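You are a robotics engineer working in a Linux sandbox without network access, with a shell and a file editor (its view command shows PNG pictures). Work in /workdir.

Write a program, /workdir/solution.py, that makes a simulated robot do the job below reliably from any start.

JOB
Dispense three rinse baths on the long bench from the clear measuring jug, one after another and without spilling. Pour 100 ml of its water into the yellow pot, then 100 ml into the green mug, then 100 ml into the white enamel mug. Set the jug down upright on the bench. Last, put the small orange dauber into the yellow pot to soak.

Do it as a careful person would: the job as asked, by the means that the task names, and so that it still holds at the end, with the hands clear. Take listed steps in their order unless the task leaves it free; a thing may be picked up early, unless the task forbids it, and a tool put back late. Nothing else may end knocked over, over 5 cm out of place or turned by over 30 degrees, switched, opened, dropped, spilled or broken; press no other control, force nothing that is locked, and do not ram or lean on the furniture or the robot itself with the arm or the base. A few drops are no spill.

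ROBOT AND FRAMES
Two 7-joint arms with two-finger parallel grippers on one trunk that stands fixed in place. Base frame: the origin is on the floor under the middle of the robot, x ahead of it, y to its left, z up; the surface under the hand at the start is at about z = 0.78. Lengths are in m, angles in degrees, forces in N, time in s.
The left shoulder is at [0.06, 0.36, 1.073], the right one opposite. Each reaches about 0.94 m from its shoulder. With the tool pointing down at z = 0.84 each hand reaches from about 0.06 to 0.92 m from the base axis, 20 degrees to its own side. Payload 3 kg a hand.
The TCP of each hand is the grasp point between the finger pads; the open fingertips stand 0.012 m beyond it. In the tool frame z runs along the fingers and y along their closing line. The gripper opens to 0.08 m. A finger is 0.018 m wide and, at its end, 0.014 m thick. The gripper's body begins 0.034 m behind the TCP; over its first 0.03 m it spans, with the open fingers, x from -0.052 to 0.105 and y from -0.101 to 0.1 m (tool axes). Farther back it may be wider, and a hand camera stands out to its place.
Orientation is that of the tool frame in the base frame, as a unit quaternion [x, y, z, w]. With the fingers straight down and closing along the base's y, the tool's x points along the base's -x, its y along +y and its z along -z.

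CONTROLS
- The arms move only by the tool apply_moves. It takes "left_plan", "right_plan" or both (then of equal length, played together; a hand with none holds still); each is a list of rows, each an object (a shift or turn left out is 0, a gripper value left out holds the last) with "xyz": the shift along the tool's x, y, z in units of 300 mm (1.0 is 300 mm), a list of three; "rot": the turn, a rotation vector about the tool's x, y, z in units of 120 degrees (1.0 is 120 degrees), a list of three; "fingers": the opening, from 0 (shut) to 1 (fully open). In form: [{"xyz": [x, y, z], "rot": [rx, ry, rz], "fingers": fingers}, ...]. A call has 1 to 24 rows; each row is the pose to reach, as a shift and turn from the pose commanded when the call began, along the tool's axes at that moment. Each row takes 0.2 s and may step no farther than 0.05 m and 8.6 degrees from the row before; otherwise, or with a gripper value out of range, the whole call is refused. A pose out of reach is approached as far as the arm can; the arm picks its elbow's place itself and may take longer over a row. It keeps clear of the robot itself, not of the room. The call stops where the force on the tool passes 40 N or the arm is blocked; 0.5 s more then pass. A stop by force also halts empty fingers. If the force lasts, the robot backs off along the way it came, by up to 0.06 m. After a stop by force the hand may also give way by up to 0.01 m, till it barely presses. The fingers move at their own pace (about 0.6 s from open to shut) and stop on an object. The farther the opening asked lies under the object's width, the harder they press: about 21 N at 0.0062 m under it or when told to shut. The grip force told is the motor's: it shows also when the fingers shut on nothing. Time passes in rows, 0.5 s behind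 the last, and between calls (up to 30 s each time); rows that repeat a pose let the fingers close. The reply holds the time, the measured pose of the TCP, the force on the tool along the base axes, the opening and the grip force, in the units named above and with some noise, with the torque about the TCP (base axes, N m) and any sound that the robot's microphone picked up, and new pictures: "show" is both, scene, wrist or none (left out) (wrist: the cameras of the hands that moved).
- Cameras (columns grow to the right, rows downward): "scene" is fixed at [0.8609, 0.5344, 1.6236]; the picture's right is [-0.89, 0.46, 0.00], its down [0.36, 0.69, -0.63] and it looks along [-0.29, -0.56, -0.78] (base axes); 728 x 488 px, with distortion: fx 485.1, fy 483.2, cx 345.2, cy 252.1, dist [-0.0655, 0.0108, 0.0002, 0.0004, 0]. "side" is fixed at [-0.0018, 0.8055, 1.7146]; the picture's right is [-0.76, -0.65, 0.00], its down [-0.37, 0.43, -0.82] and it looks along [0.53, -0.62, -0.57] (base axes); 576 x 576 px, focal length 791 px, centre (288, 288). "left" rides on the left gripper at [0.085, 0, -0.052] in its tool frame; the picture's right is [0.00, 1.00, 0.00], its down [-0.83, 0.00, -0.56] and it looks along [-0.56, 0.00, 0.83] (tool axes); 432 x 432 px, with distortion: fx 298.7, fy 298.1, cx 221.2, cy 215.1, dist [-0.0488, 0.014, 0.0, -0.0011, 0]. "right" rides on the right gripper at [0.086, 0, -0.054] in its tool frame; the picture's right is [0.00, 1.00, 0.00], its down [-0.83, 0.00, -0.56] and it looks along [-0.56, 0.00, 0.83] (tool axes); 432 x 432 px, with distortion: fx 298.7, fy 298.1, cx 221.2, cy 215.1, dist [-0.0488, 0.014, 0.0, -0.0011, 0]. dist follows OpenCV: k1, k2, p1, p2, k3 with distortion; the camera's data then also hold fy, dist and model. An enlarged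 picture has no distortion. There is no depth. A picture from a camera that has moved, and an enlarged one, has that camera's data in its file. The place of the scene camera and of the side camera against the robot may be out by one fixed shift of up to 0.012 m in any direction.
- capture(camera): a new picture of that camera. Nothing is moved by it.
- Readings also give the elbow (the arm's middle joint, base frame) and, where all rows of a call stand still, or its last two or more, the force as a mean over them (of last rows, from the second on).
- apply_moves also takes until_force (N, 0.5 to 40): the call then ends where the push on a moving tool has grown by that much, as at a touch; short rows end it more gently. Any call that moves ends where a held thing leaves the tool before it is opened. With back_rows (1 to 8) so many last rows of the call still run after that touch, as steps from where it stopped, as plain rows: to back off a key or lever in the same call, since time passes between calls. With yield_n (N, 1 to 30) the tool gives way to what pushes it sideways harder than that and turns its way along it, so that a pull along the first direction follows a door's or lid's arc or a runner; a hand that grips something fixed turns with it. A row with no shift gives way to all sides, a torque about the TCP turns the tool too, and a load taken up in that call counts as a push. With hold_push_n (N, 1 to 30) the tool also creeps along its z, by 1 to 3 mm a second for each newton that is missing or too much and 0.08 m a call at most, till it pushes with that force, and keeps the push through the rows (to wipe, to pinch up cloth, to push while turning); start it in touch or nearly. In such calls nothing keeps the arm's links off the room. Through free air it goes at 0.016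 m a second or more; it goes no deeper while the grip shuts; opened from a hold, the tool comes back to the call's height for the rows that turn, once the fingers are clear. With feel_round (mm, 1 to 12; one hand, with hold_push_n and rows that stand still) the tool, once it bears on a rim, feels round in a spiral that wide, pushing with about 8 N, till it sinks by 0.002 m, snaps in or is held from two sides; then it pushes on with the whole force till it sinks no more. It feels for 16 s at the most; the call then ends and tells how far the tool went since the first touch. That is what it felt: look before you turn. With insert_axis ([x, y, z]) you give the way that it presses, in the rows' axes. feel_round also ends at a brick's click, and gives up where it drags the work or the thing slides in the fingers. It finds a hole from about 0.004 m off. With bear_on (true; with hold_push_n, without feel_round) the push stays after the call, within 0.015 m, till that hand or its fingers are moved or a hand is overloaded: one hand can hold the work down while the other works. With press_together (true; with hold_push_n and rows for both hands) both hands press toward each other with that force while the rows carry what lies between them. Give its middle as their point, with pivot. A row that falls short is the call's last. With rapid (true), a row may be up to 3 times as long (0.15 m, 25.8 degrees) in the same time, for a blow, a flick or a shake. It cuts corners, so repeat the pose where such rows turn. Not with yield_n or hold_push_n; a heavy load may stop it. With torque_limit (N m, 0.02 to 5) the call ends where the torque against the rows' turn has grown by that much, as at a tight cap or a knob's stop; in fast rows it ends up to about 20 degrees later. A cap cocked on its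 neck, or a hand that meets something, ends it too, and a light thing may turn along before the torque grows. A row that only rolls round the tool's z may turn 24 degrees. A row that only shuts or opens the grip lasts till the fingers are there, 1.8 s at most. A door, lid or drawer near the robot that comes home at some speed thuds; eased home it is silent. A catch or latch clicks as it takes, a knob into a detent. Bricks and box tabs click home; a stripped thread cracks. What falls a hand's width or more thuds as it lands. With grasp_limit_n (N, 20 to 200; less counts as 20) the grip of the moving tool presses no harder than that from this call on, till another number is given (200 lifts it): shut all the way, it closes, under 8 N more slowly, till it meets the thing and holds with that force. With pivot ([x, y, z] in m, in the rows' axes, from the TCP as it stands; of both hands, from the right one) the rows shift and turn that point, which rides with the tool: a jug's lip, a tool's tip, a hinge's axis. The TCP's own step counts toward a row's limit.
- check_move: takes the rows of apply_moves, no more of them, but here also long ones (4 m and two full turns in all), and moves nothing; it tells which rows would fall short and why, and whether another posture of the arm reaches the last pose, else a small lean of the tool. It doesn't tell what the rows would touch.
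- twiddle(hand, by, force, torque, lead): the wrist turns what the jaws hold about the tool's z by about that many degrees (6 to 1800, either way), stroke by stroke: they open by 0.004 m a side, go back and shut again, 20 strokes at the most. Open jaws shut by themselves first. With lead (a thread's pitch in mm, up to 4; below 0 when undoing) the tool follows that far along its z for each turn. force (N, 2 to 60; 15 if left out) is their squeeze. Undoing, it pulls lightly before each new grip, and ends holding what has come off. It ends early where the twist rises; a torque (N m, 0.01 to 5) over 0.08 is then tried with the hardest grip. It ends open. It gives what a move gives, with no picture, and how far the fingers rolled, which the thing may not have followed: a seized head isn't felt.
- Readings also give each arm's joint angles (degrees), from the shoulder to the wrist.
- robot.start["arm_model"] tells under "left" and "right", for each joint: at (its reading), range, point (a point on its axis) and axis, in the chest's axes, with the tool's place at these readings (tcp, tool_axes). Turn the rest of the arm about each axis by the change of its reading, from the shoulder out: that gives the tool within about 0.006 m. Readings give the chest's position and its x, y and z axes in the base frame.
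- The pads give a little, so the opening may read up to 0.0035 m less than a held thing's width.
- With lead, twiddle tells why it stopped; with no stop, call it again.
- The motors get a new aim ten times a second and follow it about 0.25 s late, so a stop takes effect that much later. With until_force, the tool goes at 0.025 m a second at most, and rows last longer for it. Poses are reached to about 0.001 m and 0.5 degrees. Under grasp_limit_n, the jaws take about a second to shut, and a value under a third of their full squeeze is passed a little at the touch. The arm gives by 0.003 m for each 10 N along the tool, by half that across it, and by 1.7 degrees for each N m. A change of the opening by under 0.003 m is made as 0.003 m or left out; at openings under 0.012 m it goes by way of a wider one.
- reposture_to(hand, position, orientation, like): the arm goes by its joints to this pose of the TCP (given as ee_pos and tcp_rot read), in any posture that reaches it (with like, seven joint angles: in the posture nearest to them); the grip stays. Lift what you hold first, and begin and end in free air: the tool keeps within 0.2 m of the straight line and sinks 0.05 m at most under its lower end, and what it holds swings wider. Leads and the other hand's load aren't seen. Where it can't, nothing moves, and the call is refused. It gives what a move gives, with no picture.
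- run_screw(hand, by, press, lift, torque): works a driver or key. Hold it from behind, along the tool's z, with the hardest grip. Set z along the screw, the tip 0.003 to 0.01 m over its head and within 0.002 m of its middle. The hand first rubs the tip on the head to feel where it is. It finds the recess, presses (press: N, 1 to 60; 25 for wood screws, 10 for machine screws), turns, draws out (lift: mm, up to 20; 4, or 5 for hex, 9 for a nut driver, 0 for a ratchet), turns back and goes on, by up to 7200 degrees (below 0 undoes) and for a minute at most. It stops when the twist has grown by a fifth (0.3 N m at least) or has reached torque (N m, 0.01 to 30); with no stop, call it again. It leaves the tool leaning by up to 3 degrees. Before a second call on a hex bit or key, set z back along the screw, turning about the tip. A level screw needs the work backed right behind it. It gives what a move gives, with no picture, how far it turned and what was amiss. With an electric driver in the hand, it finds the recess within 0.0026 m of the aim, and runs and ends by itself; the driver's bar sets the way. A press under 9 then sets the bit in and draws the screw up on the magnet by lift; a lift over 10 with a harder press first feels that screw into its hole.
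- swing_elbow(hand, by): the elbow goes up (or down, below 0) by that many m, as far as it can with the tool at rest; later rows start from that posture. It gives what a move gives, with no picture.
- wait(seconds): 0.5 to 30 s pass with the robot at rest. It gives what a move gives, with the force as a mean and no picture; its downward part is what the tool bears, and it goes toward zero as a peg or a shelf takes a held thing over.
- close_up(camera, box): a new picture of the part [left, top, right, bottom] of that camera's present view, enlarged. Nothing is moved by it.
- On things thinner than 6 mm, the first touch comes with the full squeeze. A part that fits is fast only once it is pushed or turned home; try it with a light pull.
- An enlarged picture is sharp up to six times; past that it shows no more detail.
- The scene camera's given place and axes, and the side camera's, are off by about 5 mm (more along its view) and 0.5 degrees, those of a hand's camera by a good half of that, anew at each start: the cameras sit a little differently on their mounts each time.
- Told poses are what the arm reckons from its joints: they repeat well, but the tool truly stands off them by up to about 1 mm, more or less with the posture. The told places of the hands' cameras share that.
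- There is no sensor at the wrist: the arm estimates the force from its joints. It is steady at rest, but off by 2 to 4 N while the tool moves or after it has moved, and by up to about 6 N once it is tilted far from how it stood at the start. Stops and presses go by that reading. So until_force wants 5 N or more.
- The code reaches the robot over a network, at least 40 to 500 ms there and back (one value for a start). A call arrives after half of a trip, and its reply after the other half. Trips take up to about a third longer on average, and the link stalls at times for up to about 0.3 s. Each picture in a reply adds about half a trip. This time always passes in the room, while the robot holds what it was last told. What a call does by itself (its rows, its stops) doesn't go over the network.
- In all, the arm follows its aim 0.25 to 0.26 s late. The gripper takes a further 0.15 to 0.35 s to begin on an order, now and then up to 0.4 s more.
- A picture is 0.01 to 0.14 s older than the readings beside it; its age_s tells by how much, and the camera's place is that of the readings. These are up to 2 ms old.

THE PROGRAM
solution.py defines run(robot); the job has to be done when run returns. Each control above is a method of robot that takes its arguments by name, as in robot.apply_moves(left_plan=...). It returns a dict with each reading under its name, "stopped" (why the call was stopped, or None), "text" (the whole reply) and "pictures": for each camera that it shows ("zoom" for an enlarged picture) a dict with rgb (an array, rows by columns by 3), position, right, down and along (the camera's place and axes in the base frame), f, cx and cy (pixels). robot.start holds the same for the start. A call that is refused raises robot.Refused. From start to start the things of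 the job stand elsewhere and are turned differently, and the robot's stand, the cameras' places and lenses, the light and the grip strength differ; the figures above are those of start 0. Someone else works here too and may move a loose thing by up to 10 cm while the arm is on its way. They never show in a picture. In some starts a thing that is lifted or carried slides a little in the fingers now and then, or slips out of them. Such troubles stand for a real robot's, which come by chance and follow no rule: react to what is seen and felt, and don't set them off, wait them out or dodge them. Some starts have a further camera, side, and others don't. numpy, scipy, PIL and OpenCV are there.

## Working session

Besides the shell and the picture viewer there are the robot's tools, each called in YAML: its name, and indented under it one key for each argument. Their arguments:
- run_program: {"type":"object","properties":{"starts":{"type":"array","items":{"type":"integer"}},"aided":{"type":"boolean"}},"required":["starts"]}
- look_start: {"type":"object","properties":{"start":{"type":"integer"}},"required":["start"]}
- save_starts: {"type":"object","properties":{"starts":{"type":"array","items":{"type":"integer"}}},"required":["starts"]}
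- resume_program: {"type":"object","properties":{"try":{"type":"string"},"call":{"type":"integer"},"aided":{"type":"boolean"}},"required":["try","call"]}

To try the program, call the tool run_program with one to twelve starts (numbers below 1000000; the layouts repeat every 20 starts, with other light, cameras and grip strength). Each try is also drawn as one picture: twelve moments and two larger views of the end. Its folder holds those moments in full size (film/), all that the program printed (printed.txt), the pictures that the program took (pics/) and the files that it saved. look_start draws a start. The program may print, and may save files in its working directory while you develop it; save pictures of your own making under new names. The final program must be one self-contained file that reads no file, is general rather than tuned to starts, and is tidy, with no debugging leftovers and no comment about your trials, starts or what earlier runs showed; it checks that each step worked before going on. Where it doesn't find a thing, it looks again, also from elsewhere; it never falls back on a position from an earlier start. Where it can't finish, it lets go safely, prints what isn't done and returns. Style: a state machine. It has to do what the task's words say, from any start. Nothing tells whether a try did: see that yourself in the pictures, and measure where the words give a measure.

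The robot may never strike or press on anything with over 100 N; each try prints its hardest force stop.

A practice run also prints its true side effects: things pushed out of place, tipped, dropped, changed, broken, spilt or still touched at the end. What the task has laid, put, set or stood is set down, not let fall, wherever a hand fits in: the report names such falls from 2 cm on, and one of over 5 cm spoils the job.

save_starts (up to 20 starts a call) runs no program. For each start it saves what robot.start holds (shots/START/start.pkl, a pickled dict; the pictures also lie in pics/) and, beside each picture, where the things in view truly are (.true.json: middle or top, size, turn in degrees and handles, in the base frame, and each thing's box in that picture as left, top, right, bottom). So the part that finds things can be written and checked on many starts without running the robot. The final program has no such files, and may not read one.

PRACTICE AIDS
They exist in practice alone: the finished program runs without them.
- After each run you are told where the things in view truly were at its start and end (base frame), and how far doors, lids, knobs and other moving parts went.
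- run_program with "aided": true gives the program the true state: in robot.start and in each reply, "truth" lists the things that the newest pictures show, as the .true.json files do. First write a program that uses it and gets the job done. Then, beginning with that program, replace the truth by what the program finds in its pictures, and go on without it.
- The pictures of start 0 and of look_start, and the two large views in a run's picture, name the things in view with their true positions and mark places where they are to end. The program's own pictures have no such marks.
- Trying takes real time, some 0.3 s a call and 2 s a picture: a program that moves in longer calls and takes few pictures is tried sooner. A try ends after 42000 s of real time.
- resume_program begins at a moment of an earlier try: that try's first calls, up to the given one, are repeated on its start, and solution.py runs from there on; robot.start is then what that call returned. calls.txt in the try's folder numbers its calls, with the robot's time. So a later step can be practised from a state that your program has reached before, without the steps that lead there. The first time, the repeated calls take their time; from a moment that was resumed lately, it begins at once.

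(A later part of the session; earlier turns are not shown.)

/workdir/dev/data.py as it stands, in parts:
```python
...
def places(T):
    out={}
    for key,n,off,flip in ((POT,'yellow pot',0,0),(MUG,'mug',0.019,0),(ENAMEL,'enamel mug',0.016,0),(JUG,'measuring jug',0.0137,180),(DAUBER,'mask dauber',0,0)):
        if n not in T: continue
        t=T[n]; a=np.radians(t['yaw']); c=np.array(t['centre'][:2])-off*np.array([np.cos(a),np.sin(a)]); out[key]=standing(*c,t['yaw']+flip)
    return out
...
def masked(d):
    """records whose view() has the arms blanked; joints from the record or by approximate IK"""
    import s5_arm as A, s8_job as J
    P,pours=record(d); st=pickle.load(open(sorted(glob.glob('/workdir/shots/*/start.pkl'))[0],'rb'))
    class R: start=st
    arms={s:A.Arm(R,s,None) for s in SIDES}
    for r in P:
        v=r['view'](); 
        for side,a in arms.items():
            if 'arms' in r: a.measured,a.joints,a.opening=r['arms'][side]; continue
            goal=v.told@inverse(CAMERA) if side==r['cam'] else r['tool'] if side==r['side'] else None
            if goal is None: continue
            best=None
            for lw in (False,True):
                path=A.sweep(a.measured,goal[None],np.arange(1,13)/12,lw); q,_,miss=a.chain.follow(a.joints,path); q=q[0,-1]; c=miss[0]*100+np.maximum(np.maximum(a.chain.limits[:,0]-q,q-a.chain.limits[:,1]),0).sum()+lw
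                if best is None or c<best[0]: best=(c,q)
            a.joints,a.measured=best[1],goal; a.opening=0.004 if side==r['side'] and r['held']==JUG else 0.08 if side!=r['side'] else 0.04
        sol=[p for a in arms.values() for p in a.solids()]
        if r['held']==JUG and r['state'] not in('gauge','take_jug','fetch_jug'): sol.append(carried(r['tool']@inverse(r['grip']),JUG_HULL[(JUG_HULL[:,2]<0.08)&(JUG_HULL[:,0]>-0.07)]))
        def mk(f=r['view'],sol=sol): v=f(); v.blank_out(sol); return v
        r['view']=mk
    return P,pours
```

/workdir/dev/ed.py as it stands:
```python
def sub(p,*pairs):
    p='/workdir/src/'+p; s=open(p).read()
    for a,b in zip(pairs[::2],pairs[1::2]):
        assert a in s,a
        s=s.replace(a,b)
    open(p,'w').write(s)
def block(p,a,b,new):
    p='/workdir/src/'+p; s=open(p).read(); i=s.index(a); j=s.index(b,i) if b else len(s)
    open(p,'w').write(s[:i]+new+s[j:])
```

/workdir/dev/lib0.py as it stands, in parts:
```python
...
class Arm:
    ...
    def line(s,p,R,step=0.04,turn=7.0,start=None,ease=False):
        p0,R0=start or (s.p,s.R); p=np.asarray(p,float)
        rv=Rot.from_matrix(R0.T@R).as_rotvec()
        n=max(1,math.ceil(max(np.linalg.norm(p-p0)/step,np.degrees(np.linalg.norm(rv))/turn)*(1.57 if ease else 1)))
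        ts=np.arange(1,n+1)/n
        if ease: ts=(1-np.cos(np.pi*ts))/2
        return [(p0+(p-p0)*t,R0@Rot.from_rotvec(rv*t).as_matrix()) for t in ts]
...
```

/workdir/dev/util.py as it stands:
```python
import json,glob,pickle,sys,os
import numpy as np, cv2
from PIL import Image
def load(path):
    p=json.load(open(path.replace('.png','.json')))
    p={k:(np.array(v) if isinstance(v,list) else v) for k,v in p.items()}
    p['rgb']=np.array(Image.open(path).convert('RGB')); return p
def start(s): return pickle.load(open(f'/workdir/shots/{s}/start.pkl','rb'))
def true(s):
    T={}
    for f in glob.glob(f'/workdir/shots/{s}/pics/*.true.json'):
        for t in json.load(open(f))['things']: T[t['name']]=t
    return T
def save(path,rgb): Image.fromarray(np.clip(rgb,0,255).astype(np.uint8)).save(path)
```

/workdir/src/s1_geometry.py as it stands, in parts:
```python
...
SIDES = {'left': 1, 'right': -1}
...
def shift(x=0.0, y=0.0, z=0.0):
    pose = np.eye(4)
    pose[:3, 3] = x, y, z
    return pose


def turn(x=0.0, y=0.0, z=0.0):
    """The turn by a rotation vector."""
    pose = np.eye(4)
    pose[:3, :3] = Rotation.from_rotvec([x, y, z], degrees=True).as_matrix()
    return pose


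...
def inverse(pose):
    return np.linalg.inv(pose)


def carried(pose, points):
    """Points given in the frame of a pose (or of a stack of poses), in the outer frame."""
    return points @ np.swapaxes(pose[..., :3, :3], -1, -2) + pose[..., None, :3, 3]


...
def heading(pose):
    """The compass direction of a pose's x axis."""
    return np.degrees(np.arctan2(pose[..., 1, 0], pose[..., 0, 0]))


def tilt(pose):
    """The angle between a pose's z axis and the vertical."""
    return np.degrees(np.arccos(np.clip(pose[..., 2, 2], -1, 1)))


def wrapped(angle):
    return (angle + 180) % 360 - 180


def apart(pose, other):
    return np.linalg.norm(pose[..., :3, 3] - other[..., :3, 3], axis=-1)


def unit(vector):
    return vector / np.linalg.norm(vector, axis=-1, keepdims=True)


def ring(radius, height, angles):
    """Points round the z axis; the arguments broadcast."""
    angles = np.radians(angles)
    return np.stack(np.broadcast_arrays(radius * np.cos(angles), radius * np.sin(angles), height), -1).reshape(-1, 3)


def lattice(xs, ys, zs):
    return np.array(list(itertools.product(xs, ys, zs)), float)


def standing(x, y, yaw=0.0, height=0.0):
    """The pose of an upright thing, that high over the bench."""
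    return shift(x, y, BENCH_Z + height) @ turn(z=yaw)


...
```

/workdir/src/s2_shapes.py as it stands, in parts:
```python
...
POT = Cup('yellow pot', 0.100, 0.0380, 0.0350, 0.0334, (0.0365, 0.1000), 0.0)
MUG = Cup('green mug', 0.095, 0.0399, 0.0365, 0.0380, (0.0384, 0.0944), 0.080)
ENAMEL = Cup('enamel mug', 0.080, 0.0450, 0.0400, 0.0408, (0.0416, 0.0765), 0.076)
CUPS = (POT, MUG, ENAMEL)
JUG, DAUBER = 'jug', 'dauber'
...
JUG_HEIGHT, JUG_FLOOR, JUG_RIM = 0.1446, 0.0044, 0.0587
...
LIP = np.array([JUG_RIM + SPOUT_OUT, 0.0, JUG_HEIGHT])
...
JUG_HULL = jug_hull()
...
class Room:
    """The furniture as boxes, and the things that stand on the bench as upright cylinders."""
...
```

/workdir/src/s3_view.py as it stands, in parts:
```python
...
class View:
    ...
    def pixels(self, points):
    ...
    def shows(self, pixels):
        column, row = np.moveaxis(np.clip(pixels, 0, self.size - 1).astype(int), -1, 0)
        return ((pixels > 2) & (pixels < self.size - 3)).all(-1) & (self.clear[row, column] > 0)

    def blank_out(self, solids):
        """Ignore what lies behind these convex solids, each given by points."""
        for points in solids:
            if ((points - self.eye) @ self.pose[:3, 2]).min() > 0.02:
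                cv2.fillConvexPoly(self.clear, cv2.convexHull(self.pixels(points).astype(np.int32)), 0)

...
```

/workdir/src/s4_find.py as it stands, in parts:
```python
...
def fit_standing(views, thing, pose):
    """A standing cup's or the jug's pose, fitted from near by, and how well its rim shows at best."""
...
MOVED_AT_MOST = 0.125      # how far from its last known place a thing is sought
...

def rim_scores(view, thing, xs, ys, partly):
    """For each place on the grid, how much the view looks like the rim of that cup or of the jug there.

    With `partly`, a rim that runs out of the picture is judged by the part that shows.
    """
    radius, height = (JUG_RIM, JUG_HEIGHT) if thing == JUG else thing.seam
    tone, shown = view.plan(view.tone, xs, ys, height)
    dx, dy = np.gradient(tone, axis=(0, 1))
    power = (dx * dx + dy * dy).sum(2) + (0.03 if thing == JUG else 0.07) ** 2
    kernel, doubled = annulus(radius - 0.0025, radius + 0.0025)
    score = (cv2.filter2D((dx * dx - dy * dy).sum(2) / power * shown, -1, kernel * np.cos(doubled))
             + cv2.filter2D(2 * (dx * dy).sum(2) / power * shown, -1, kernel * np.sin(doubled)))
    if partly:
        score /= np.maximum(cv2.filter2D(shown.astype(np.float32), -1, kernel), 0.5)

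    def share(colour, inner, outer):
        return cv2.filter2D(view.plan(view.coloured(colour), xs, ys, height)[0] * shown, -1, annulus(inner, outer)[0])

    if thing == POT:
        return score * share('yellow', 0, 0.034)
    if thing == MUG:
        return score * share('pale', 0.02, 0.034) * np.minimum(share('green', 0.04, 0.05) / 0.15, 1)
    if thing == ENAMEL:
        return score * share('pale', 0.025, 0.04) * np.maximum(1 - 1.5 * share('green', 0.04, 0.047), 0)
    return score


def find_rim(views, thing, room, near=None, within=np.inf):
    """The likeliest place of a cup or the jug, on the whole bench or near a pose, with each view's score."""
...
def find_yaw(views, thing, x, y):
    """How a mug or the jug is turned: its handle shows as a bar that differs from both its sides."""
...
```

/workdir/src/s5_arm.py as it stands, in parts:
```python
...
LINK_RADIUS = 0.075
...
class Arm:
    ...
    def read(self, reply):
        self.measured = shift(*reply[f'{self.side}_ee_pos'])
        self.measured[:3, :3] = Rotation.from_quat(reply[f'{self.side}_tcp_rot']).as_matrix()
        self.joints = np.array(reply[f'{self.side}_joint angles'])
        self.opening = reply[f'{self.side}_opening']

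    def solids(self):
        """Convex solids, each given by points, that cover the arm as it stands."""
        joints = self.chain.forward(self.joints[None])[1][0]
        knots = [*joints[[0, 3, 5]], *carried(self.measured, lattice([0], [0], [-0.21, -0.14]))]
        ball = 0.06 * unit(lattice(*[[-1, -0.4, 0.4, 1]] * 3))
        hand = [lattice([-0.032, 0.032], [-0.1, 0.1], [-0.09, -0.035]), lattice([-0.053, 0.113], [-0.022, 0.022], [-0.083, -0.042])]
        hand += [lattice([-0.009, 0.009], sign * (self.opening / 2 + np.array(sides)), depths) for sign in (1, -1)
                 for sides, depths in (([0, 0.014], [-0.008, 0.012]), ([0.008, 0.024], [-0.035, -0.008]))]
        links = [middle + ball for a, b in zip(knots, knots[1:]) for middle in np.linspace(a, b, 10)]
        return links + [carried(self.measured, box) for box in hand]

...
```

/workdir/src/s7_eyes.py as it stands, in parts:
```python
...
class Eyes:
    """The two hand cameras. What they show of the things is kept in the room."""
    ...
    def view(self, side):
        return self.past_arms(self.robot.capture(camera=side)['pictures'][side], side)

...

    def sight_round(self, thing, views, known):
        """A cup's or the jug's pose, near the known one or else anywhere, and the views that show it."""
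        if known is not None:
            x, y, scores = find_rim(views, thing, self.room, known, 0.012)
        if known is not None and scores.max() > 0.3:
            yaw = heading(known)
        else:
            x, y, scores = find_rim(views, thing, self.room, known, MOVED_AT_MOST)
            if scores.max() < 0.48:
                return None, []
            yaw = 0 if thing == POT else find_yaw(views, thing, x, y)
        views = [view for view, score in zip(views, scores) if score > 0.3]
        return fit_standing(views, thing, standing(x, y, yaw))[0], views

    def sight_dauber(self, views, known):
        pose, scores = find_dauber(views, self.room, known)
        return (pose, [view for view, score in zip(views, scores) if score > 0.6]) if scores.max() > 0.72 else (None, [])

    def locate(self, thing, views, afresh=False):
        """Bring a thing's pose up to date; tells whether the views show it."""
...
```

```bash
cd /workdir; for d in runs/019_start*; do echo "## $d"; grep -E "SLID|TRUTH-MOVED" $d/log.txt | cut -c1-150 | head -12; done; cat dev/ed.py; cat dev/t_look.py
```

```text
## runs/019_start1
[31 61s] SLID measuring jug [ -6.3 -39.   44.2] -> [ -5.1 -37.9  80.3] tilt 2 z [0.872, 1.023] o 0.0038
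[33 66s] TRUTH-MOVED yellow pot [0.484, -0.199, 0.83] -54.0 -> [0.458, -0.244, 0.83] -18.0 tilt 0 tcp dist [[0.46, 0.2], [0.49, 0.49]]
[44 84s] SLID measuring jug [ -5.1 -37.9  80.3] -> [ -6.1 -16.9  92.9] tilt 17 z [0.832, 1.033] o 0.0034
[44 84s] TRUTH-MOVED yellow pot [0.458, -0.244, 0.83] -18.0 -> [0.448, -0.256, 0.83] -2.0 tilt 0 tcp dist [[0.22, 0.21], [0.47, 0.47]]
[62 112s] SLID measuring jug [ -6.1 -16.9  92.9] -> [ 21.4 -29.9 176.2] tilt 72 z [0.767, 0.932] o 0.0
[62 112s] TRUTH-MOVED mask dauber [0.472, -0.102, 0.807] 120.0 -> [0.277, 0.072, 0.792] -24.0 tilt 173 tcp dist [[0.22, 0.22], [0.56, 0.56]]
[63 113s] SLID measuring jug [ 21.4 -29.9 176.2] -> [  0.8 -11.2 197.1] tilt 86 z [0.731, 0.926] o 0.02
[63 113s] TRUTH-MOVED mask dauber [0.277, 0.072, 0.792] -24.0 -> [0.341, 0.527, 0.015] -47.0 tilt 104 tcp dist [[0.38, 0.38], [0.69, 0.69]]
[64 114s] TRUTH-MOVED mask dauber [0.341, 0.527, 0.015] -47.0 -> [0.347, 0.512, 0.011] -48.0 tilt 91 tcp dist [[1.22, 1.22], [1.56, 1.56]]
## runs/019_start15
[35 75s] SLID measuring jug [  5.7 -38.6  45.2] -> [  5.8 -39.6  48.9] tilt 1 z [0.905, 1.052] o 0.0047
[39 81s] SLID measuring jug [  5.8 -39.6  48.9] -> [  6.2 -39.5  55.3] tilt 1 z [0.9, 1.047] o 0.0043
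[49 100s] SLID measuring jug [  6.2 -39.5  55.3] -> [  3.6 -39.9  58.5] tilt 43 z [0.807, 1.046] o 0.0027
[130 251s] TRUTH-MOVED enamel mug [0.507, 0.206, 0.82] 34.0 -> [0.514, 0.205, 0.823] 35.0 tilt 9 tcp dist [[0.21, 0.18], [0.79, 0.79]]
[131 256s] TRUTH-MOVED enamel mug [0.514, 0.205, 0.823] 35.0 -> [0.508, 0.206, 0.82] 33.0 tilt 0 tcp dist [[0.18, 0.21], [0.78, 0.78]]
[132 256s] SLID measuring jug [ 5.1 38.8 44.5] -> [ 6.9 39.3 41.9] tilt 5 z [0.925, 1.083] o 0.0043
[143 276s] TRUTH-MOVED enamel mug [0.508, 0.206, 0.82] 33.0 -> [0.515, 0.205, 0.823] 34.0 tilt 9 tcp dist [[0.21, 0.18], [0.79, 0.79]]
[144 280s] TRUTH-MOVED enamel mug [0.515, 0.205, 0.823] 34.0 -> [0.51, 0.205, 0.82] 33.0 tilt 0 tcp dist [[0.18, 0.21], [0.78, 0.78]]
[158 303s] TRUTH-MOVED enamel mug [0.51, 0.205, 0.82] 33.0 -> [0.518, 0.205, 0.823] 36.0 tilt 10 tcp dist [[0.22, 0.17], [0.78, 0.79]]
[159 308s] SLID measuring jug [ 6.9 39.3 41.9] -> [10.6 40.2 41.8] tilt 6 z [0.913, 1.077] o 0.0027
[159 308s] TRUTH-MOVED enamel mug [0.518, 0.205, 0.823] 36.0 -> [0.511, 0.204, 0.82] 33.0 tilt 0 tcp dist [[0.17, 0.21], [0.79, 0.78]]
[171 328s] TRUTH-MOVED enamel mug [0.511, 0.204, 0.82] 33.0 -> [0.516, 0.203, 0.823] 34.0 tilt 7 tcp dist [[0.21, 0.18], [0.78, 0.78]]
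## runs/019_start17
[76 144s] SLID measuring jug [  5.  -39.7  43.4] -> [  7.5 -38.4  48. ] tilt 0 z [0.904, 1.05] o 0.0046
[94 176s] SLID measuring jug [  7.5 -38.4  48. ] -> [  7.2 -40.2  51.4] tilt 1 z [0.903, 1.049] o 0.0041
[136 255s] SLID measuring jug [  7.2 -40.2  51.4] -> [  7.  -39.6  55.1] tilt 47 z [0.8, 1.028] o 0.0029
[218 375s] SLID mask dauber [ 0.1 -1.2 23.6] -> [-14.3   2.5  50.7] tilt 89 z [0.798, 0.832] o 0.0258
## runs/019_start3
[40 79s] SLID measuring jug [  5.2 -39.2  43.7] -> [  6.1 -39.6  47.7] tilt 0 z [0.905, 1.051] o 0.0044
[44 84s] SLID measuring jug [  6.1 -39.6  47.7] -> [  5.  -40.4  51.8] tilt 41 z [0.823, 1.053] o 0.0041
[48 87s] TRUTH-MOVED yellow pot [0.68, -0.04, 0.83] -2.0 -> [0.677, -0.041, 0.83] -2.0 tilt 0 tcp dist [[0.19, 0.18], [0.65, 0.65]]
[49 93s] TRUTH-MOVED yellow pot [0.677, -0.041, 0.83] -2.0 -> [0.674, -0.041, 0.83] -1.0 tilt 0 tcp dist [[0.18, 0.19], [0.65, 0.65]]
[100 184s] SLID measuring jug [  5.  -40.4  51.8] -> [  3.3 -38.4  54.3] tilt 1 z [0.846, 0.993] o 0.0033
[140 248s] SLID measuring jug [  6.1 -39.   44.6] -> [  3.8 -39.3  49.4] tilt 52 z [0.805, 1.037] o 0.0044
[141 254s] TRUTH-MOVED yellow pot [0.672, -0.042, 0.83] -1.0 -> [0.671, -0.039, 0.83] -2.0 tilt 0 tcp dist [[0.7, 0.7], [0.18, 0.18]]
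[144 261s] SLID measuring jug [  3.8 -39.3  49.4] -> [  5.1 -38.8  52.7] tilt 2 z [0.901, 1.049] o 0.0041
[197 356s] SLID measuring jug [  5.1 -38.8  52.7] -> [  3.7 -40.4  55.2] tilt 1 z [0.907, 1.056] o 0.003
[258 438s] SLID mask dauber [-4.2  0.5 22.6] -> [ 3.2 -1.1 53. ] tilt 59 z [0.787, 0.841] o 0.0248
## runs/019_start42
[29 57s] TRUTH-MOVED measuring jug [0.83, -0.098, 0.852] -13.0 -> [0.827, -0.096, 0.853] -10.0 tilt 0 tcp dist [[0.8, 0.8], [0.08, 0.08]]
[41 80s] SLID measuring jug [  8.8 -60.1  46.5] -> [ 12.  -59.2  45.1] tilt 0 z [0.78, 0.925] o 0.0031
[191 318s] SLID mask dauber [ 0.1  0.  23.7] -> [ 1.1  4.7 55.9] tilt 10 z [0.783, 0.842] o 0.0254
[192 319s] SLID mask dauber [ 1.1  4.7 55.9] -> [-20.9  -1.3  48.1] tilt 89 z [0.799, 0.832] o 0.0254
## runs/019_start44
[222 361s] SLID mask dauber [-7.4  0.5 22. ] -> [-0.7  5.8 51.8] tilt 87 z [0.8, 0.828] o 0.0245
## runs/019_start49
[192 370s] SLID mask dauber [ 6.9  0.3 22.7] -> [ 0.5  0.7 48.8] tilt 117 z [0.792, 0.841] o 0.0249
[193 372s] SLID mask dauber [ 0.5  0.7 48.8] -> [-0.3 -1.5 51.8] tilt 73 z [0.793, 0.834] o 0.0249
[195 375s] TRUTH-MOVED mask dauber [0.759, -0.219, 0.815] 78.0 -> [0.758, -0.222, 0.816] 45.0 tilt 106 tcp dist [[0.87, 1.14], [0.2, 1.14]]
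[196 380s] TRUTH-MOVED mask dauber [0.758, -0.222, 0.816] 45.0 -> [0.758, -0.218, 0.816] -42.0 tilt 94 tcp dist [[0.87, 0.87], [0.2, 0.23]]
[197 381s] TRUTH-MOVED mask dauber [0.758, -0.218, 0.816] -42.0 -> [0.76, -0.224, 0.816] -54.0 tilt 88 tcp dist [[0.87, 0.87], [0.23, 0.23]]
[199 381s] TRUTH-MOVED mask dauber [0.76, -0.224, 0.814] 151.0 -> [0.761, -0.223, 0.817] -139.0 tilt 87 tcp dist [[0.88, 1.14], [0.24, 1.14]]
[200 381s] TRUTH-MOVED mask dauber [0.761, -0.223, 0.817] -139.0 -> [0.757, -0.221, 0.816] -49.0 tilt 89 tcp dist [[0.87, 1.14], [0.23, 1.14]]
[201 387s] TRUTH-MOVED mask dauber [0.757, -0.221, 0.816] -49.0 -> [0.76, -0.229, 0.816] -109.0 tilt 89 tcp dist [[0.87, 0.87], [0.23, 0.61]]
## runs/019_start5
[32 70s] SLID measuring jug [  5.4 -39.3  44.8] -> [ -4.1  49.7 151.5] tilt 0 z [0.78, 0.925] o 0.0
[92 188s] SLID measuring jug [ 5.7 39.2 44.8] -> [ 6.3 38.6 51.4] tilt 1 z [0.903, 1.05] o 0.0045
[136 262s] TRUTH-MOVED mug [0.417, -0.024, 0.827] 64.0 -> [0.415, -0.026, 0.827] 63.0 tilt 0 tcp dist [[0.17, 0.17], [0.59, 0.59]]
[139 270s] SLID measuring jug [ 6.3 38.6 51.4] -> [ 4.7 39.7 54.5] tilt 0 z [0.907, 1.053] o 0.0031
[214 385s] SLID mask dauber [ 1.6  0.1 24.2] -> [ 1.3 -0.4 51.1] tilt 89 z [0.802, 0.83] o 0.0257
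## runs/019_start50
[35 73s] SLID measuring jug [  4.7 -38.1  44.7] -> [  5.3 -41.3  45.6] tilt 1 z [0.909, 1.056] o 0.0046
[47 97s] SLID measuring jug [  5.3 -41.3  45.6] -> [  4.  -39.1  48. ] tilt 0 z [0.908, 1.054] o 0.0046
[60 126s] SLID measuring jug [  4.  -39.1  48. ] -> [  7.8 -40.4  50.3] tilt 1 z [0.906, 1.053] o 0.0043
[102 191s] SLID measuring jug [  7.8 -40.4  50.3] -> [  4.6 -40.4  55. ] tilt 54 z [0.789, 1.022] o 0.003
[168 283s] SLID mask dauber [ 0.9 -1.1 29.2] -> [12.2 -3.7 49.6] tilt 89 z [0.799, 0.834] o 0.0246
## runs/019_start52
[216 423s] SLID mask dauber [ 8.1  0.8 21.7] -> [ 1.   3.8 50. ] tilt 90 z [0.799, 0.832] o 0.0254
## runs/019_start58
[32 65s] SLID measuring jug [  5.4 -39.1  59.9] -> [  4.4 -35.4 131.6] tilt 0 z [0.78, 0.925] o 0.0
[67 134s] SLID measuring jug [  5.  -39.2  44.8] -> [  5.9 -39.1  49.4] tilt 0 z [0.904, 1.05] o 0.0046
[69 139s] SLID measuring jug [  5.9 -39.1  49.4] -> [  5.8 -38.7  53.5] tilt 0 z [0.9, 1.046] o 0.0045
[105 206s] SLID measuring jug [  5.8 -38.7  53.5] -> [  6.2 -39.8  57. ] tilt 45 z [0.824, 1.054] o 0.0036
[160 291s] SLID measuring jug [  6.4 -38.6  44.2] -> [  3.4 -39.6  47.3] tilt 54 z [0.808, 1.034] o 0.0046
[181 339s] SLID measuring jug [  3.4 -39.6  47.3] -> [  5.1 -40.   52.6] tilt 1 z [0.906, 1.054] o 0.0042
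[292 517s] SLID mask dauber [-16.    0.1  16.1] -> [-23.    0.7  48.7] tilt 93 z [0.798, 0.833] o 0.0253
## runs/019_start6
[31 72s] SLID measuring jug [ 5.6 39.1 44.4] -> [ 6.1 38.9 61.2] tilt 1 z [0.891, 1.039] o 0.0047
[33 76s] SLID measuring jug [ 6.1 38.9 61.2] -> [ 5.6 38.8 67.6] tilt 1 z [0.885, 1.033] o 0.0043
[38 84s] SLID measuring jug [ 5.6 38.8 67.6] -> [ 4.5 38.8 71.7] tilt 0 z [0.903, 1.049] o 0.0043
[192 376s] SLID mask dauber [ 1.7 -0.3 24.3] -> [-0.5  0.9 48.7] tilt 87 z [0.802, 0.833] o 0.0256
def sub(p,*pairs):
    p='/workdir/src/'+p; s=open(p).read()
    for a,b in zip(pairs[::2],pairs[1::2]):
        assert a in s,a
        s=s.replace(a,b)
    open(p,'w').write(s)
def block(p,a,b,new):
    p='/workdir/src/'+p; s=open(p).read(); i=s.index(a); j=s.index(b,i) if b else len(s)
    open(p,'w').write(s[:i]+new+s[j:])
from data import *
from s7_eyes import *
NAMES={POT:('yellow pot',0,0),MUG:('mug',0.019,0),ENAMEL:('enamel mug',0.016,0),JUG:('measuring jug',0.0137,180)}
out=[]
for d in sorted(glob.glob('../runs/01[67]_start*')):
    try: P,_=record(d)
    except AssertionError: continue
    L=[r for r in P if r['call']=='capture' and r['state'] not in('gauge','inspect','survey')][:36]
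    for r in L:
        v=r['view'](); T=places(r['truth']); room=Room(r['edge']); room.things=r['things']
        for th in NAMES:
            if th==r['held'] or th not in T or r['truth'][NAMES[th][0]]['tilt']>1 or T[th][2,3]>0.8: continue
            rad,h=(JUG_RIM,JUG_HEIGHT) if th==JUG else th.seam
            share=v.shows(v.pixels(carried(T[th],ring(rad,h,np.arange(0,360,10))))).mean()
            if share<0.2: continue
            x,y,sc=find_rim([v],th,room,T[th],0.012)
            pose,sup=fit_standing([v],th,standing(x,y,heading(T[th])))
            pose2,sup2=fit_standing([v],th,T[th])
            out.append((d[-11:],r['n'],str(th),apart(v.pose,T[th]@shift(z=h)),share,sc[0],sup,1000*apart(pose,T[th]),1000*apart(pose2,T[th]),sup2,1000*np.hypot(x-T[th][0,3],y-T[th][1,3])))
pickle.dump(out,open('look.pkl','wb'))
```

```bash
cd /workdir/dev; cat > e9.py <<'EOF'
from ed import *
sub('s5_arm.py',"ball = 0.06 * unit(lattice(*[[-1, -0.4, 0.4, 1]] * 3))","ball = unit(lattice(*[[-1, -0.4, 0.4, 1]] * 3))",
"links = [middle + ball for a, b in zip(knots, knots[1:]) for middle in np.linspace(a, b, 10)]",
"links = [middle + radius * ball for a, b, radius in zip(knots, knots[1:], (LINK_RADIUS, LINK_RADIUS, 0.06, 0.06))\n                 for middle in np.linspace(a, b, 10)]")
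EOF
python3 e9.py
python3 - <<'EOF'
s=open('data.py').read()
s=s.replace("""        if r['held']==JUG and r['state'] not in('gauge','take_jug','fetch_jug'): sol.append(carried(r['tool']@inverse(r['grip']),JUG_HULL[(JUG_HULL[:,2]<0.08)&(JUG_HULL[:,0]>-0.07)]))
        def mk(f=r['view'],sol=sol): v=f(); v.blank_out(sol); return v""","""        js=[carried(r['tool']@inverse(r['grip']),JUG_HULL[(JUG_HULL[:,2]<0.08)&(JUG_HULL[:,0]>-0.07)])] if r['held']==JUG else []
        def mk(jug=True,f=r['view'],sol=sol,js=js): v=f(); v.blank_out(sol+js*jug); return v""")
open('data.py','w').write(s)
EOF
cat > t_look2.py <<'EOF'
from data import *
from s7_eyes import *
import time
NAMES={POT:'yellow pot',MUG:'mug',ENAMEL:'enamel mug',JUG:'measuring jug'}
out=[]; rng=np.random.default_rng(0)
for d in sorted(glob.glob('../runs/019_start*'))[int(sys.argv[1])::2]:
    P,_=masked(d)
    L=[(a,b) for a,b in zip(P,P[1:]) if a['call']==b['call']=='capture' and a['cam']=='left' and b['cam']=='right' and a['state']==b['state'] and a['state'] not in('gauge','inspect','survey')]
    for a,r in L[:34]:
        views=[a['view'](),r['view']()]; T=places(r['truth']); room=Room(r['edge']); room.things={**r['things'],**{k:v for k,v in T.items() if k!=r['held']}}
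        for th in NAMES:
            if th==r['held'] or th not in T or r['truth'][NAMES[th]]['tilt']>1: continue
            rad,h=(JUG_RIM,JUG_HEIGHT) if th==JUG else th.seam
            share=[v.shows(v.pixels(carried(T[th],ring(rad,h,np.arange(0,360,10))))).mean() for v in views]
            t=time.time(); x,y,sn=find_rim(views,th,room,T[th],0.012); en=np.hypot(x-T[th][0,3],y-T[th][1,3]); t1=time.time()
            x,y,sw=find_rim(views,th,room,T[th],MOVED_AT_MOST); ew=np.hypot(x-T[th][0,3],y-T[th][1,3]); t2=time.time()
            # pretend it was known elsewhere
            a_=rng.uniform(0,360); K=T[th]@turn(z=a_)@shift(rng.uniform(0.025,0.1))
            _,_,sf=find_rim(views,th,room,K,0.012); shf=[v.shows(v.pixels(carried(K,ring(rad,h,np.arange(0,360,10))))).mean() for v in views]
            out.append(dict(run=d[-11:],n=r['n'],state=r['state'],th=str(th),share=share,sn=sn,en=en,sw=sw,ew=ew,sf=sf,shf=shf,t=(t1-t,t2-t1),held=r['held']))
pickle.dump(out,open(f'look2_{sys.argv[1]}.pkl','wb'))
EOF
export OMP_NUM_THREADS=1; time (python3 t_look2.py 0 & python3 t_look2.py 1; wait)
```

```text
real	1m13.802s
user	2m3.577s
sys	0m4.295s
```

```bash
cd /workdir/dev; cat > t_look3.py <<'EOF'
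import pickle,numpy as np
np.set_printoptions(suppress=True,linewidth=200,precision=2)
O=sum((pickle.load(open(f'look2_{k}.pkl','rb')) for k in (0,1)),[])
print(len(O),'time',np.mean([o['t'] for o in O],0))
for th in ('yellow pot','green mug','enamel mug','jug'):
    Q=[o for o in O if o['th']==th]; sh=np.array([max(o['share']) for o in Q]); sn=np.array([o['sn'].max() for o in Q]); sw=np.array([o['sw'].max() for o in Q]); ew=np.array([o['ew'] for o in Q]); en=np.array([o['en'] for o in Q]); sf=np.array([o['sf'].max() for o in Q]); shf=np.array([max(o['shf']) for o in Q])
    print('##',th,len(Q))
    for a,b in ((0,0.2),(0.2,0.5),(0.5,0.8),(0.8,1.01)):
        m=(sh>=a)&(sh<b)
        if m.any(): print(' share',a,b,m.sum(),'near',np.percentile(sn[m],[0,5,50,100]),'wide ok',np.percentile(sw[m&(ew<0.012)],[0,5,50,100]) if (m&(ew<0.012)).any() else None,'wide wrong',(m&(ew>=0.012)).sum(),np.sort(sw[m&(ew>=0.012)])[-4:])
    print(' false near',np.percentile(sf,[50,90,99,100]),' near err>4mm with score>.3',[(round(e*1000),round(s,2)) for e,s in zip(en,sn) if e>0.005 and s>0.3])
for o in O:
    if o['ew']>0.012 and o['sw'].max()>0.35: print(o['run'],o['n'],o['state'],o['th'],np.array(o['share']),o['sn'],o['sw'],round(o['ew'],3))
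EOF
python3 t_look3.py
```

```text
871 time [0.02 0.06]
## yellow pot 249
 share 0 0.2 8 near [0.   0.   0.   0.02] wide ok None wide wrong 8 [0.09 0.13 0.22 0.26]
 share 0.2 0.5 8 near [0.01 0.01 0.11 0.15] wide ok None wide wrong 8 [0.15 0.25 0.26 0.29]
 share 0.5 0.8 19 near [0.01 0.11 0.33 0.58] wide ok [0.15 0.17 0.36 0.42] wide wrong 10 [0.27 0.27 0.29 0.3 ]
 share 0.8 1.01 214 near [0.   0.44 0.79 0.93] wide ok [0.17 0.44 0.79 0.93] wide wrong 3 [0.   0.24 0.55]
 false near [0.01 0.26 0.62 0.76]  near err>4mm with score>.3 [(6, np.float32(0.4)), (6, np.float32(0.5)), (9, np.float32(0.48)), (11, np.float32(0.49)), (11, np.float32(0.43)), (11, np.float32(0.48)), (13, np.float32(0.49)), (13, np.float32(0.47)), (13, np.float32(0.47)), (13, np.float32(0.47)), (13, np.float32(0.46)), (13, np.float32(0.46)), (5, np.float32(0.55)), (5, np.float32(0.56)), (12, np.float32(0.56)), (12, np.float32(0.54)), (12, np.float32(0.55)), (6, np.float32(0.67)), (5, np.float32(0.81)), (5, np.float32(0.55)), (5, np.float32(0.68)), (8, np.float32(0.59)), (9, np.float32(0.59)), (9, np.float32(0.51)), (8, np.float32(0.52)), (8, np.float32(0.61)), (8, np.float32(0.6)), (8, np.float32(0.59))]
## green mug 249
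 share 0 0.2 3 near [0. 0. 0. 0.] wide ok [0. 0. 0. 0.] wide wrong 2 [0.06 0.13]
 share 0.2 0.5 16 near [0.03 0.04 0.22 0.39] wide ok [0.06 0.07 0.14 0.19] wide wrong 9 [0.13 0.13 0.19 0.21]
 share 0.5 0.8 7 near [0.1  0.2  0.49 0.75] wide ok [0.26 0.27 0.38 0.58] wide wrong 1 [0.1]
 share 0.8 1.01 223 near [0.22 0.53 0.78 0.88] wide ok [0.22 0.53 0.79 0.89] wide wrong 0 []
 false near [0.03 0.14 0.59 0.7 ]  near err>4mm with score>.3 [(5, np.float32(0.39)), (5, np.float32(0.81))]
## enamel mug 249
 share 0 0.2 10 near [0.   0.   0.   0.08] wide ok [0.02 0.02 0.02 0.02] wide wrong 9 [0.08 0.17 0.2  0.22]
 share 0.2 0.5 5 near [0.2  0.2  0.25 0.26] wide ok [0.13 0.13 0.13 0.13] wide wrong 4 [0.15 0.21 0.21 0.25]
 share 0.5 0.8 13 near [0.28 0.28 0.45 0.6 ] wide ok [0.15 0.18 0.35 0.45] wide wrong 2 [0.26 0.39]
 share 0.8 1.01 221 near [0.   0.4  0.72 0.86] wide ok [0.28 0.4  0.72 0.85] wide wrong 1 [0.58]
 false near [0.08 0.26 0.42 0.47]  near err>4mm with score>.3 [(5, np.float32(0.77)), (5, np.float32(0.77)), (5, np.float32(0.83)), (5, np.float32(0.82)), (5, np.float32(0.78)), (5, np.float32(0.41)), (5, np.float32(0.4)), (5, np.float32(0.4)), (7, np.float32(0.56)), (5, np.float32(0.4)), (5, np.float32(0.38)), (5, np.float32(0.33)), (5, np.float32(0.45)), (5, np.float32(0.64)), (6, np.float32(0.66)), (8, np.float32(0.8)), (8, np.float32(0.8)), (8, np.float32(0.78)), (8, np.float32(0.8)), (8, np.float32(0.8)), (8, np.float32(0.78)), (8, np.float32(0.8)), (8, np.float32(0.79)), (6, np.float32(0.78)), (6, np.float32(0.76)), (6, np.float32(0.76)), (6, np.float32(0.75)), (6, np.float32(0.77)), (10, np.float32(0.58)), (10, np.float32(0.79)), (9, np.float32(0.79)), (10, np.float32(0.8)), (10, np.float32(0.81)), (10, np.float32(0.8)), (9, np.float32(0.72)), (10, np.float32(0.68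)), (5, np.float32(0.76)), (5, np.float32(0.82)), (6, np.float32(0.76)), (6, np.float32(0.76)), (5, np.float32(0.76)), (5, np.float32(0.75)), (5, np.float32(0.72)), (6, np.float32(0.74)), (6, np.float32(0.75)), (6, np.float32(0.73)), (6, np.float32(0.73))]
## jug 124
 share 0 0.2 6 near [0.   0.   0.05 0.22] wide ok None wide wrong 6 [0.15 0.15 0.16 0.19]
 share 0.2 0.5 3 near [0.04 0.08 0.44 0.48] wide ok [0.22 0.22 0.22 0.22] wide wrong 2 [0.28 0.38]
 share 0.5 0.8 18 near [0.35 0.43 0.55 0.65] wide ok [0.24 0.25 0.34 0.46] wide wrong 1 [0.35]
 share 0.8 1.01 97 near [0.25 0.38 0.56 0.68] wide ok [0.25 0.4  0.57 0.68] wide wrong 4 [0.16 0.28 0.31 0.31]
 false near [0.13 0.25 0.42 0.44]  near err>4mm with score>.3 [(7, np.float32(0.58)), (7, np.float32(0.57)), (7, np.float32(0.57)), (7, np.float32(0.58)), (7, np.float32(0.58)), (6, np.float32(0.5)), (6, np.float32(0.54)), (7, np.float32(0.6)), (7, np.float32(0.62)), (6, np.float32(0.57)), (5, np.float32(0.46)), (5, np.float32(0.46)), (6, np.float32(0.48)), (6, np.float32(0.47)), (8, np.float32(0.46)), (8, np.float32(0.45)), (8, np.float32(0.45)), (5, np.float32(0.45)), (9, np.float32(0.54)), (9, np.float32(0.47)), (9, np.float32(0.35)), (6, np.float32(0.56)), (5, np.float32(0.59))]
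019_start50 54 soak jug [0.   0.28] [0.   0.04] [0.   0.38] 0.106
019_start15 14 pour enamel mug [0. 1.] [0. 0.] [0.   0.58] 0.101
019_start15 62 pour enamel mug [0.   0.78] [0.   0.28] [0.   0.39] 0.1
019_start15 82 take_dauber yellow pot [1. 0.] [0.55 0.  ] [0.55 0.  ] 0.013
/019_start5 66 check jug [0.   0.56] [0.   0.35] [0.   0.35] 0.111
```

```bash
cd /workdir/dev; cat > e9.py <<'EOF'
from ed import *
block('s7_eyes.py',"    def sight_round(","    def sight_dauber(",'''    def sight_round(self, thing, views, known):
        """A cup's or the jug's pose, near the known one or else anywhere, and the views that show it."""
        x, y, scores = find_rim(views, thing, self.room, known, MOVED_AT_MOST)
        needed, yaw = 0.48, None
        if known is not None:
            *place, near = find_rim(views, thing, self.room, known, 0.012)
            rim = carried(known, ring(*rim_of(thing), np.arange(0, 360, 10)))
            if near.max() > max(0.3, scores.max() - 0.2):
                (x, y), scores, needed, yaw = place, near, 0.3, heading(known)
            elif max(view.shows(view.pixels(rim)).mean() for view in views) < 0.7:
                needed = 0.65       # its old place is hidden, so it may well be there still
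        if scores.max() < needed:
            return None, []
        if yaw is None:
            yaw = 0 if thing == POT else find_yaw(views, thing, x, y)
        views = [view for view, score in zip(views, scores) if score > 0.3]
        return fit_standing(views, thing, standing(x, y, yaw))[0], views

''')
sub('s4_find.py',"    radius, height = (JUG_RIM, JUG_HEIGHT) if thing == JUG else thing.seam\n","    radius, height = rim_of(thing)\n",
"def rim_scores(",'''def rim_of(thing):
    """The radius and height of the ring by which a cup or the jug is sought."""
    return (JUG_RIM, JUG_HEIGHT) if thing == JUG else thing.seam


def rim_scores(''')
EOF
python3 e9.py
cat > t_look2.py <<'EOF'
from data import *
from s7_eyes import *
import time
NAMES={POT:'yellow pot',MUG:'mug',ENAMEL:'enamel mug',JUG:'measuring jug'}
out=[]; rng=np.random.default_rng(0)
for d in sorted(glob.glob('../runs/%s_start*'%sys.argv[2]))[int(sys.argv[1])::2]:
    P,_=masked(d)
    L=[(a,b) for a,b in zip(P,P[1:]) if a['call']==b['call']=='capture' and a['cam']=='left' and b['cam']=='right' and a['state']==b['state'] and a['state'] not in('gauge','inspect','survey')]
    for a,r in L[:34]:
        views=[a['view'](),r['view']()]; T=places(r['truth']); room=Room(r['edge']); base={**r['things'],**{k:v for k,v in T.items() if k!=r['held']}}
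        E=Eyes.__new__(Eyes); E.room=room
        for th in NAMES:
            if th==r['held'] or th not in T or r['truth'][NAMES[th]]['tilt']>1: continue
            o=dict(run=d[-11:],n=r['n'],state=r['state'],th=str(th),held=r['held'],share=[v.shows(v.pixels(carried(T[th],ring(*rim_of(th),np.arange(0,360,10))))).mean() for v in views],dist=[apart(v.pose,T[th]) for v in views])
            for key,K in (('still',T[th]),('moved',T[th]@turn(z=(a_:=rng.uniform(0,360)))@shift(m:=rng.uniform(0.015,0.1))@turn(z=-a_))):
                room.things={**base,th:K}; seen=E.locate(th,views); o[key]=(seen,1000*apart(room.things[th],T[th]),wrapped(heading(room.things[th])-heading(T[th])),1000*apart(K,T[th]))
            out.append(o)
pickle.dump(out,open(f'look2_{sys.argv[1]}.pkl','wb'))
EOF
cat > t_look3.py <<'EOF'
import pickle,numpy as np
np.set_printoptions(suppress=True,linewidth=200,precision=2)
O=sum((pickle.load(open(f'look2_{k}.pkl','rb')) for k in (0,1)),[])
for th in ('yellow pot','green mug','enamel mug','jug'):
    Q=[o for o in O if o['th']==th]
    for key in ('still','moved'):
        A=np.array([o[key] for o in Q],float); s=A[:,0]>0
        print(th,key,len(Q),'seen',s.sum(),'err',np.percentile(A[s,1],[50,90,99,100]),'yaw err>15:',(abs(A[s,2])>15).sum() if th!='yellow pot' else '')
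for key,lim in(('still',6),('moved',9)):
  for o in O:
    if o[key][0] and o[key][1]>lim: print(key,o['run'],o['n'],o['state'],o['th'],np.array(o['share']),np.array(o['dist']),np.array(o[key][1:]).round())
EOF
export OMP_NUM_THREADS=1; time (python3 t_look2.py 0 019 & python3 t_look2.py 1 019; wait); python3 t_look3.py
```

```text
yellow pot still 249 seen 221 err [0.   1.63 2.96 3.65] yaw err>15: 
yellow pot moved 249 seen 187 err [ 2.88  5.96 17.01 21.14] yaw err>15: 
green mug still 249 seen 232 err [0.   0.   2.81 4.14] yaw err>15: 0
green mug moved 249 seen 216 err [ 2.01  3.57  4.32 15.42] yaw err>15: 39
enamel mug still 249 seen 229 err [  0.     0.     2.4  100.42] yaw err>15: 0
enamel mug moved 249 seen 203 err [ 1.96  5.84  9.1  17.41] yaw err>15: 21
jug still 124 seen 112 err [0.49 1.59 2.04 2.06] yaw err>15: 0
jug moved 124 seen 75 err [ 1.28  3.31 10.28 10.6 ] yaw err>15: 7
still 019_start15 14 pour enamel mug [0. 1.] [0.47 0.88] [100.  10.   0.]
moved 019_start17 46 pour yellow pot [1. 0.] [0.97 0.45] [17.  0. 17.]
moved 019_start42 8 fetch_jug yellow pot [1. 0.] [0.98 0.36] [15. -0. 29.]
moved 019_start42 12 set_down yellow pot [1. 0.] [0.98 0.45] [ 13. 175.  65.]
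moved 019_start42 14 take_jug yellow pot [1. 0.] [0.98 0.36] [21.  0. 21.]
moved 019_start42 16 take_jug jug [0.94 0.64] [0.79 0.25] [11. -2. 26.]
moved 019_start42 62 check yellow pot [1. 1.] [0.98 0.36] [17. -0. 39.]
moved 019_start50 32 pour enamel mug [0.11 1.  ] [0.28 0.87] [16.  0. 16.]
moved 019_start58 14 take_jug jug [0.61 0.61] [0.25 0.9 ] [10. -4. 31.]
moved 019_start15 56 pour enamel mug [0.5  0.72] [0.32 0.88] [17.  0. 17.]
moved 019_start15 76 take_dauber yellow pot [1. 0.] [0.92 0.33] [ 12. 105.  46.]
moved 019_start15 80 take_dauber yellow pot [1. 0.] [0.92 0.33] [ 12. 105.  85.]
moved 019_start15 82 take_dauber yellow pot [1. 0.] [0.92 0.28] [ 12. 105.  75.]
moved 019_start44 14 take_jug green mug [0. 1.] [0.32 0.76] [15.  0. 15.]
moved 019_start44 46 pour enamel mug [0. 1.] [0.35 0.95] [ 9.  2. 48.]
moved 019_start52 52 set_down yellow pot [1.   0.19] [0.87 0.4 ] [16.  0. 16.]
moved /019_start6 40 pour yellow pot [1. 0.] [0.92 0.42] [   9. -120.   30.]
real	1m32.455s
user	2m39.400s
sys	0m7.923s
```

```bash
cd /workdir/dev; cat > t_see.py <<'EOF'
from data import *
from s7_eyes import *
for d in sorted(glob.glob('../runs/019_start*'))[int(sys.argv[1])::2]:
    P,_=masked(d); line=[]
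    L=[(a,b) for a,b in zip(P,P[1:]) if a['call']==b['call']=='capture' and a['cam']=='left' and b['cam']=='right' and a['state']==b['state']=='pour']
    for a,r in L[:20]:
        views=[a['view'](),r['view']()]; T=places(r['truth']); room=Room(r['edge']); room.things=dict(r['things'])
        jug=r['tool']@inverse(r['grip']); 
        if tilt(jug)<10: up=views; continue
        cup=min(CUPS,key=lambda c:np.linalg.norm((carried(jug,LIP[None])[0]-r['things'][c][:3,3])[:2])); own=list(SIDES).index(r['side'])
        s=[find_rim(v,cup,room,T[cup],0.012)[2] for v in (up,views)]
        line.append('%s up o%.1f w%.1f rdy o%.1f w%.1f'%(str(cup)[0],s[0][own],s[0][1-own],s[1][own],s[1][1-own]))
    print(d[-7:],' | '.join(line))
EOF
export OMP_NUM_THREADS=1; (python3 t_see.py 0 > /tmp/a & python3 t_see.py 1 > /tmp/b; wait; cat /tmp/a /tmp/b)
```

```text
_start1 
start17 y up o0.1 w0.1 rdy o0.0 w0.4 | y up o0.1 w0.2 rdy o0.0 w0.5 | y up o0.1 w0.1 rdy o0.0 w0.5 | g up o0.0 w0.8 rdy o0.0 w0.8 | e up o0.0 w0.7 rdy o0.0 w0.7
start42 y up o0.1 w0.2 rdy o0.0 w0.5 | y up o0.1 w0.2 rdy o0.0 w0.5 | g up o0.0 w0.8 rdy o0.0 w0.7 | e up o0.0 w0.7 rdy o0.0 w0.7
start49 y up o0.9 w0.3 rdy o0.0 w0.5 | y up o0.1 w0.2 rdy o0.0 w0.5 | g up o0.0 w0.8 rdy o0.0 w0.8 | e up o0.0 w0.6 rdy o0.0 w0.6
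start50 y up o0.9 w0.8 rdy o0.0 w0.8 | g up o0.0 w0.4 rdy o0.0 w0.4 | e up o0.0 w0.4 rdy o0.0 w0.4
start58 y up o0.9 w0.8 rdy o0.0 w0.9 | y up o0.5 w0.8 rdy o0.0 w0.8 | g up o0.0 w0.7 rdy o0.0 w0.7 | g up o0.0 w0.7 rdy o0.0 w0.7 | e up o0.0 w0.7 rdy o0.0 w0.7
start15 y up o0.9 w0.9 rdy o0.1 w0.8 | y up o0.0 w0.9 rdy o0.0 w0.9 | g up o0.0 w0.8 rdy o0.0 w0.8 | e up o0.0 w0.6 rdy o0.0 w0.3
_start3 y up o0.9 w0.4 rdy o0.0 w0.8 | y up o0.5 w0.2 rdy o0.0 w0.8 | y up o0.4 w0.4 rdy o0.0 w0.8 | y up o0.0 w0.8 rdy o0.0 w0.7 | y up o0.0 w0.7 rdy o0.0 w0.7 | g up o0.4 w0.8 rdy o0.0 w0.8 | e up o0.0 w0.6 rdy o0.0 w0.6
start44 y up o0.9 w0.6 rdy o0.0 w0.9 | y up o0.5 w0.7 rdy o0.0 w0.9 | g up o0.0 w0.8 rdy o0.0 w0.8 | e up o0.0 w0.8 rdy o0.0 w0.8
_start5 y up o0.0 w0.9 rdy o0.0 w0.9 | y up o0.0 w0.9 rdy o0.0 w0.8 | y up o0.5 w0.9 rdy o0.0 w0.8 | g up o0.0 w0.8 rdy o0.0 w0.8 | e up o0.7 w0.7 rdy o0.1 w0.7
start52 y up o0.0 w0.7 rdy o0.0 w0.6 | y up o0.0 w0.7 rdy o0.0 w0.6 | y up o0.0 w0.7 rdy o0.0 w0.6 | g up o0.0 w0.8 rdy o0.0 w0.8 | e up o0.6 w0.5 rdy o0.0 w0.7
_start6 y up o0.2 w0.2 rdy o0.0 w0.6 | y up o0.5 w0.6 rdy o0.0 w0.6 | g up o0.4 w0.8 rdy o0.0 w0.8 | e up o0.0 w0.7 rdy o0.0 w0.5
```

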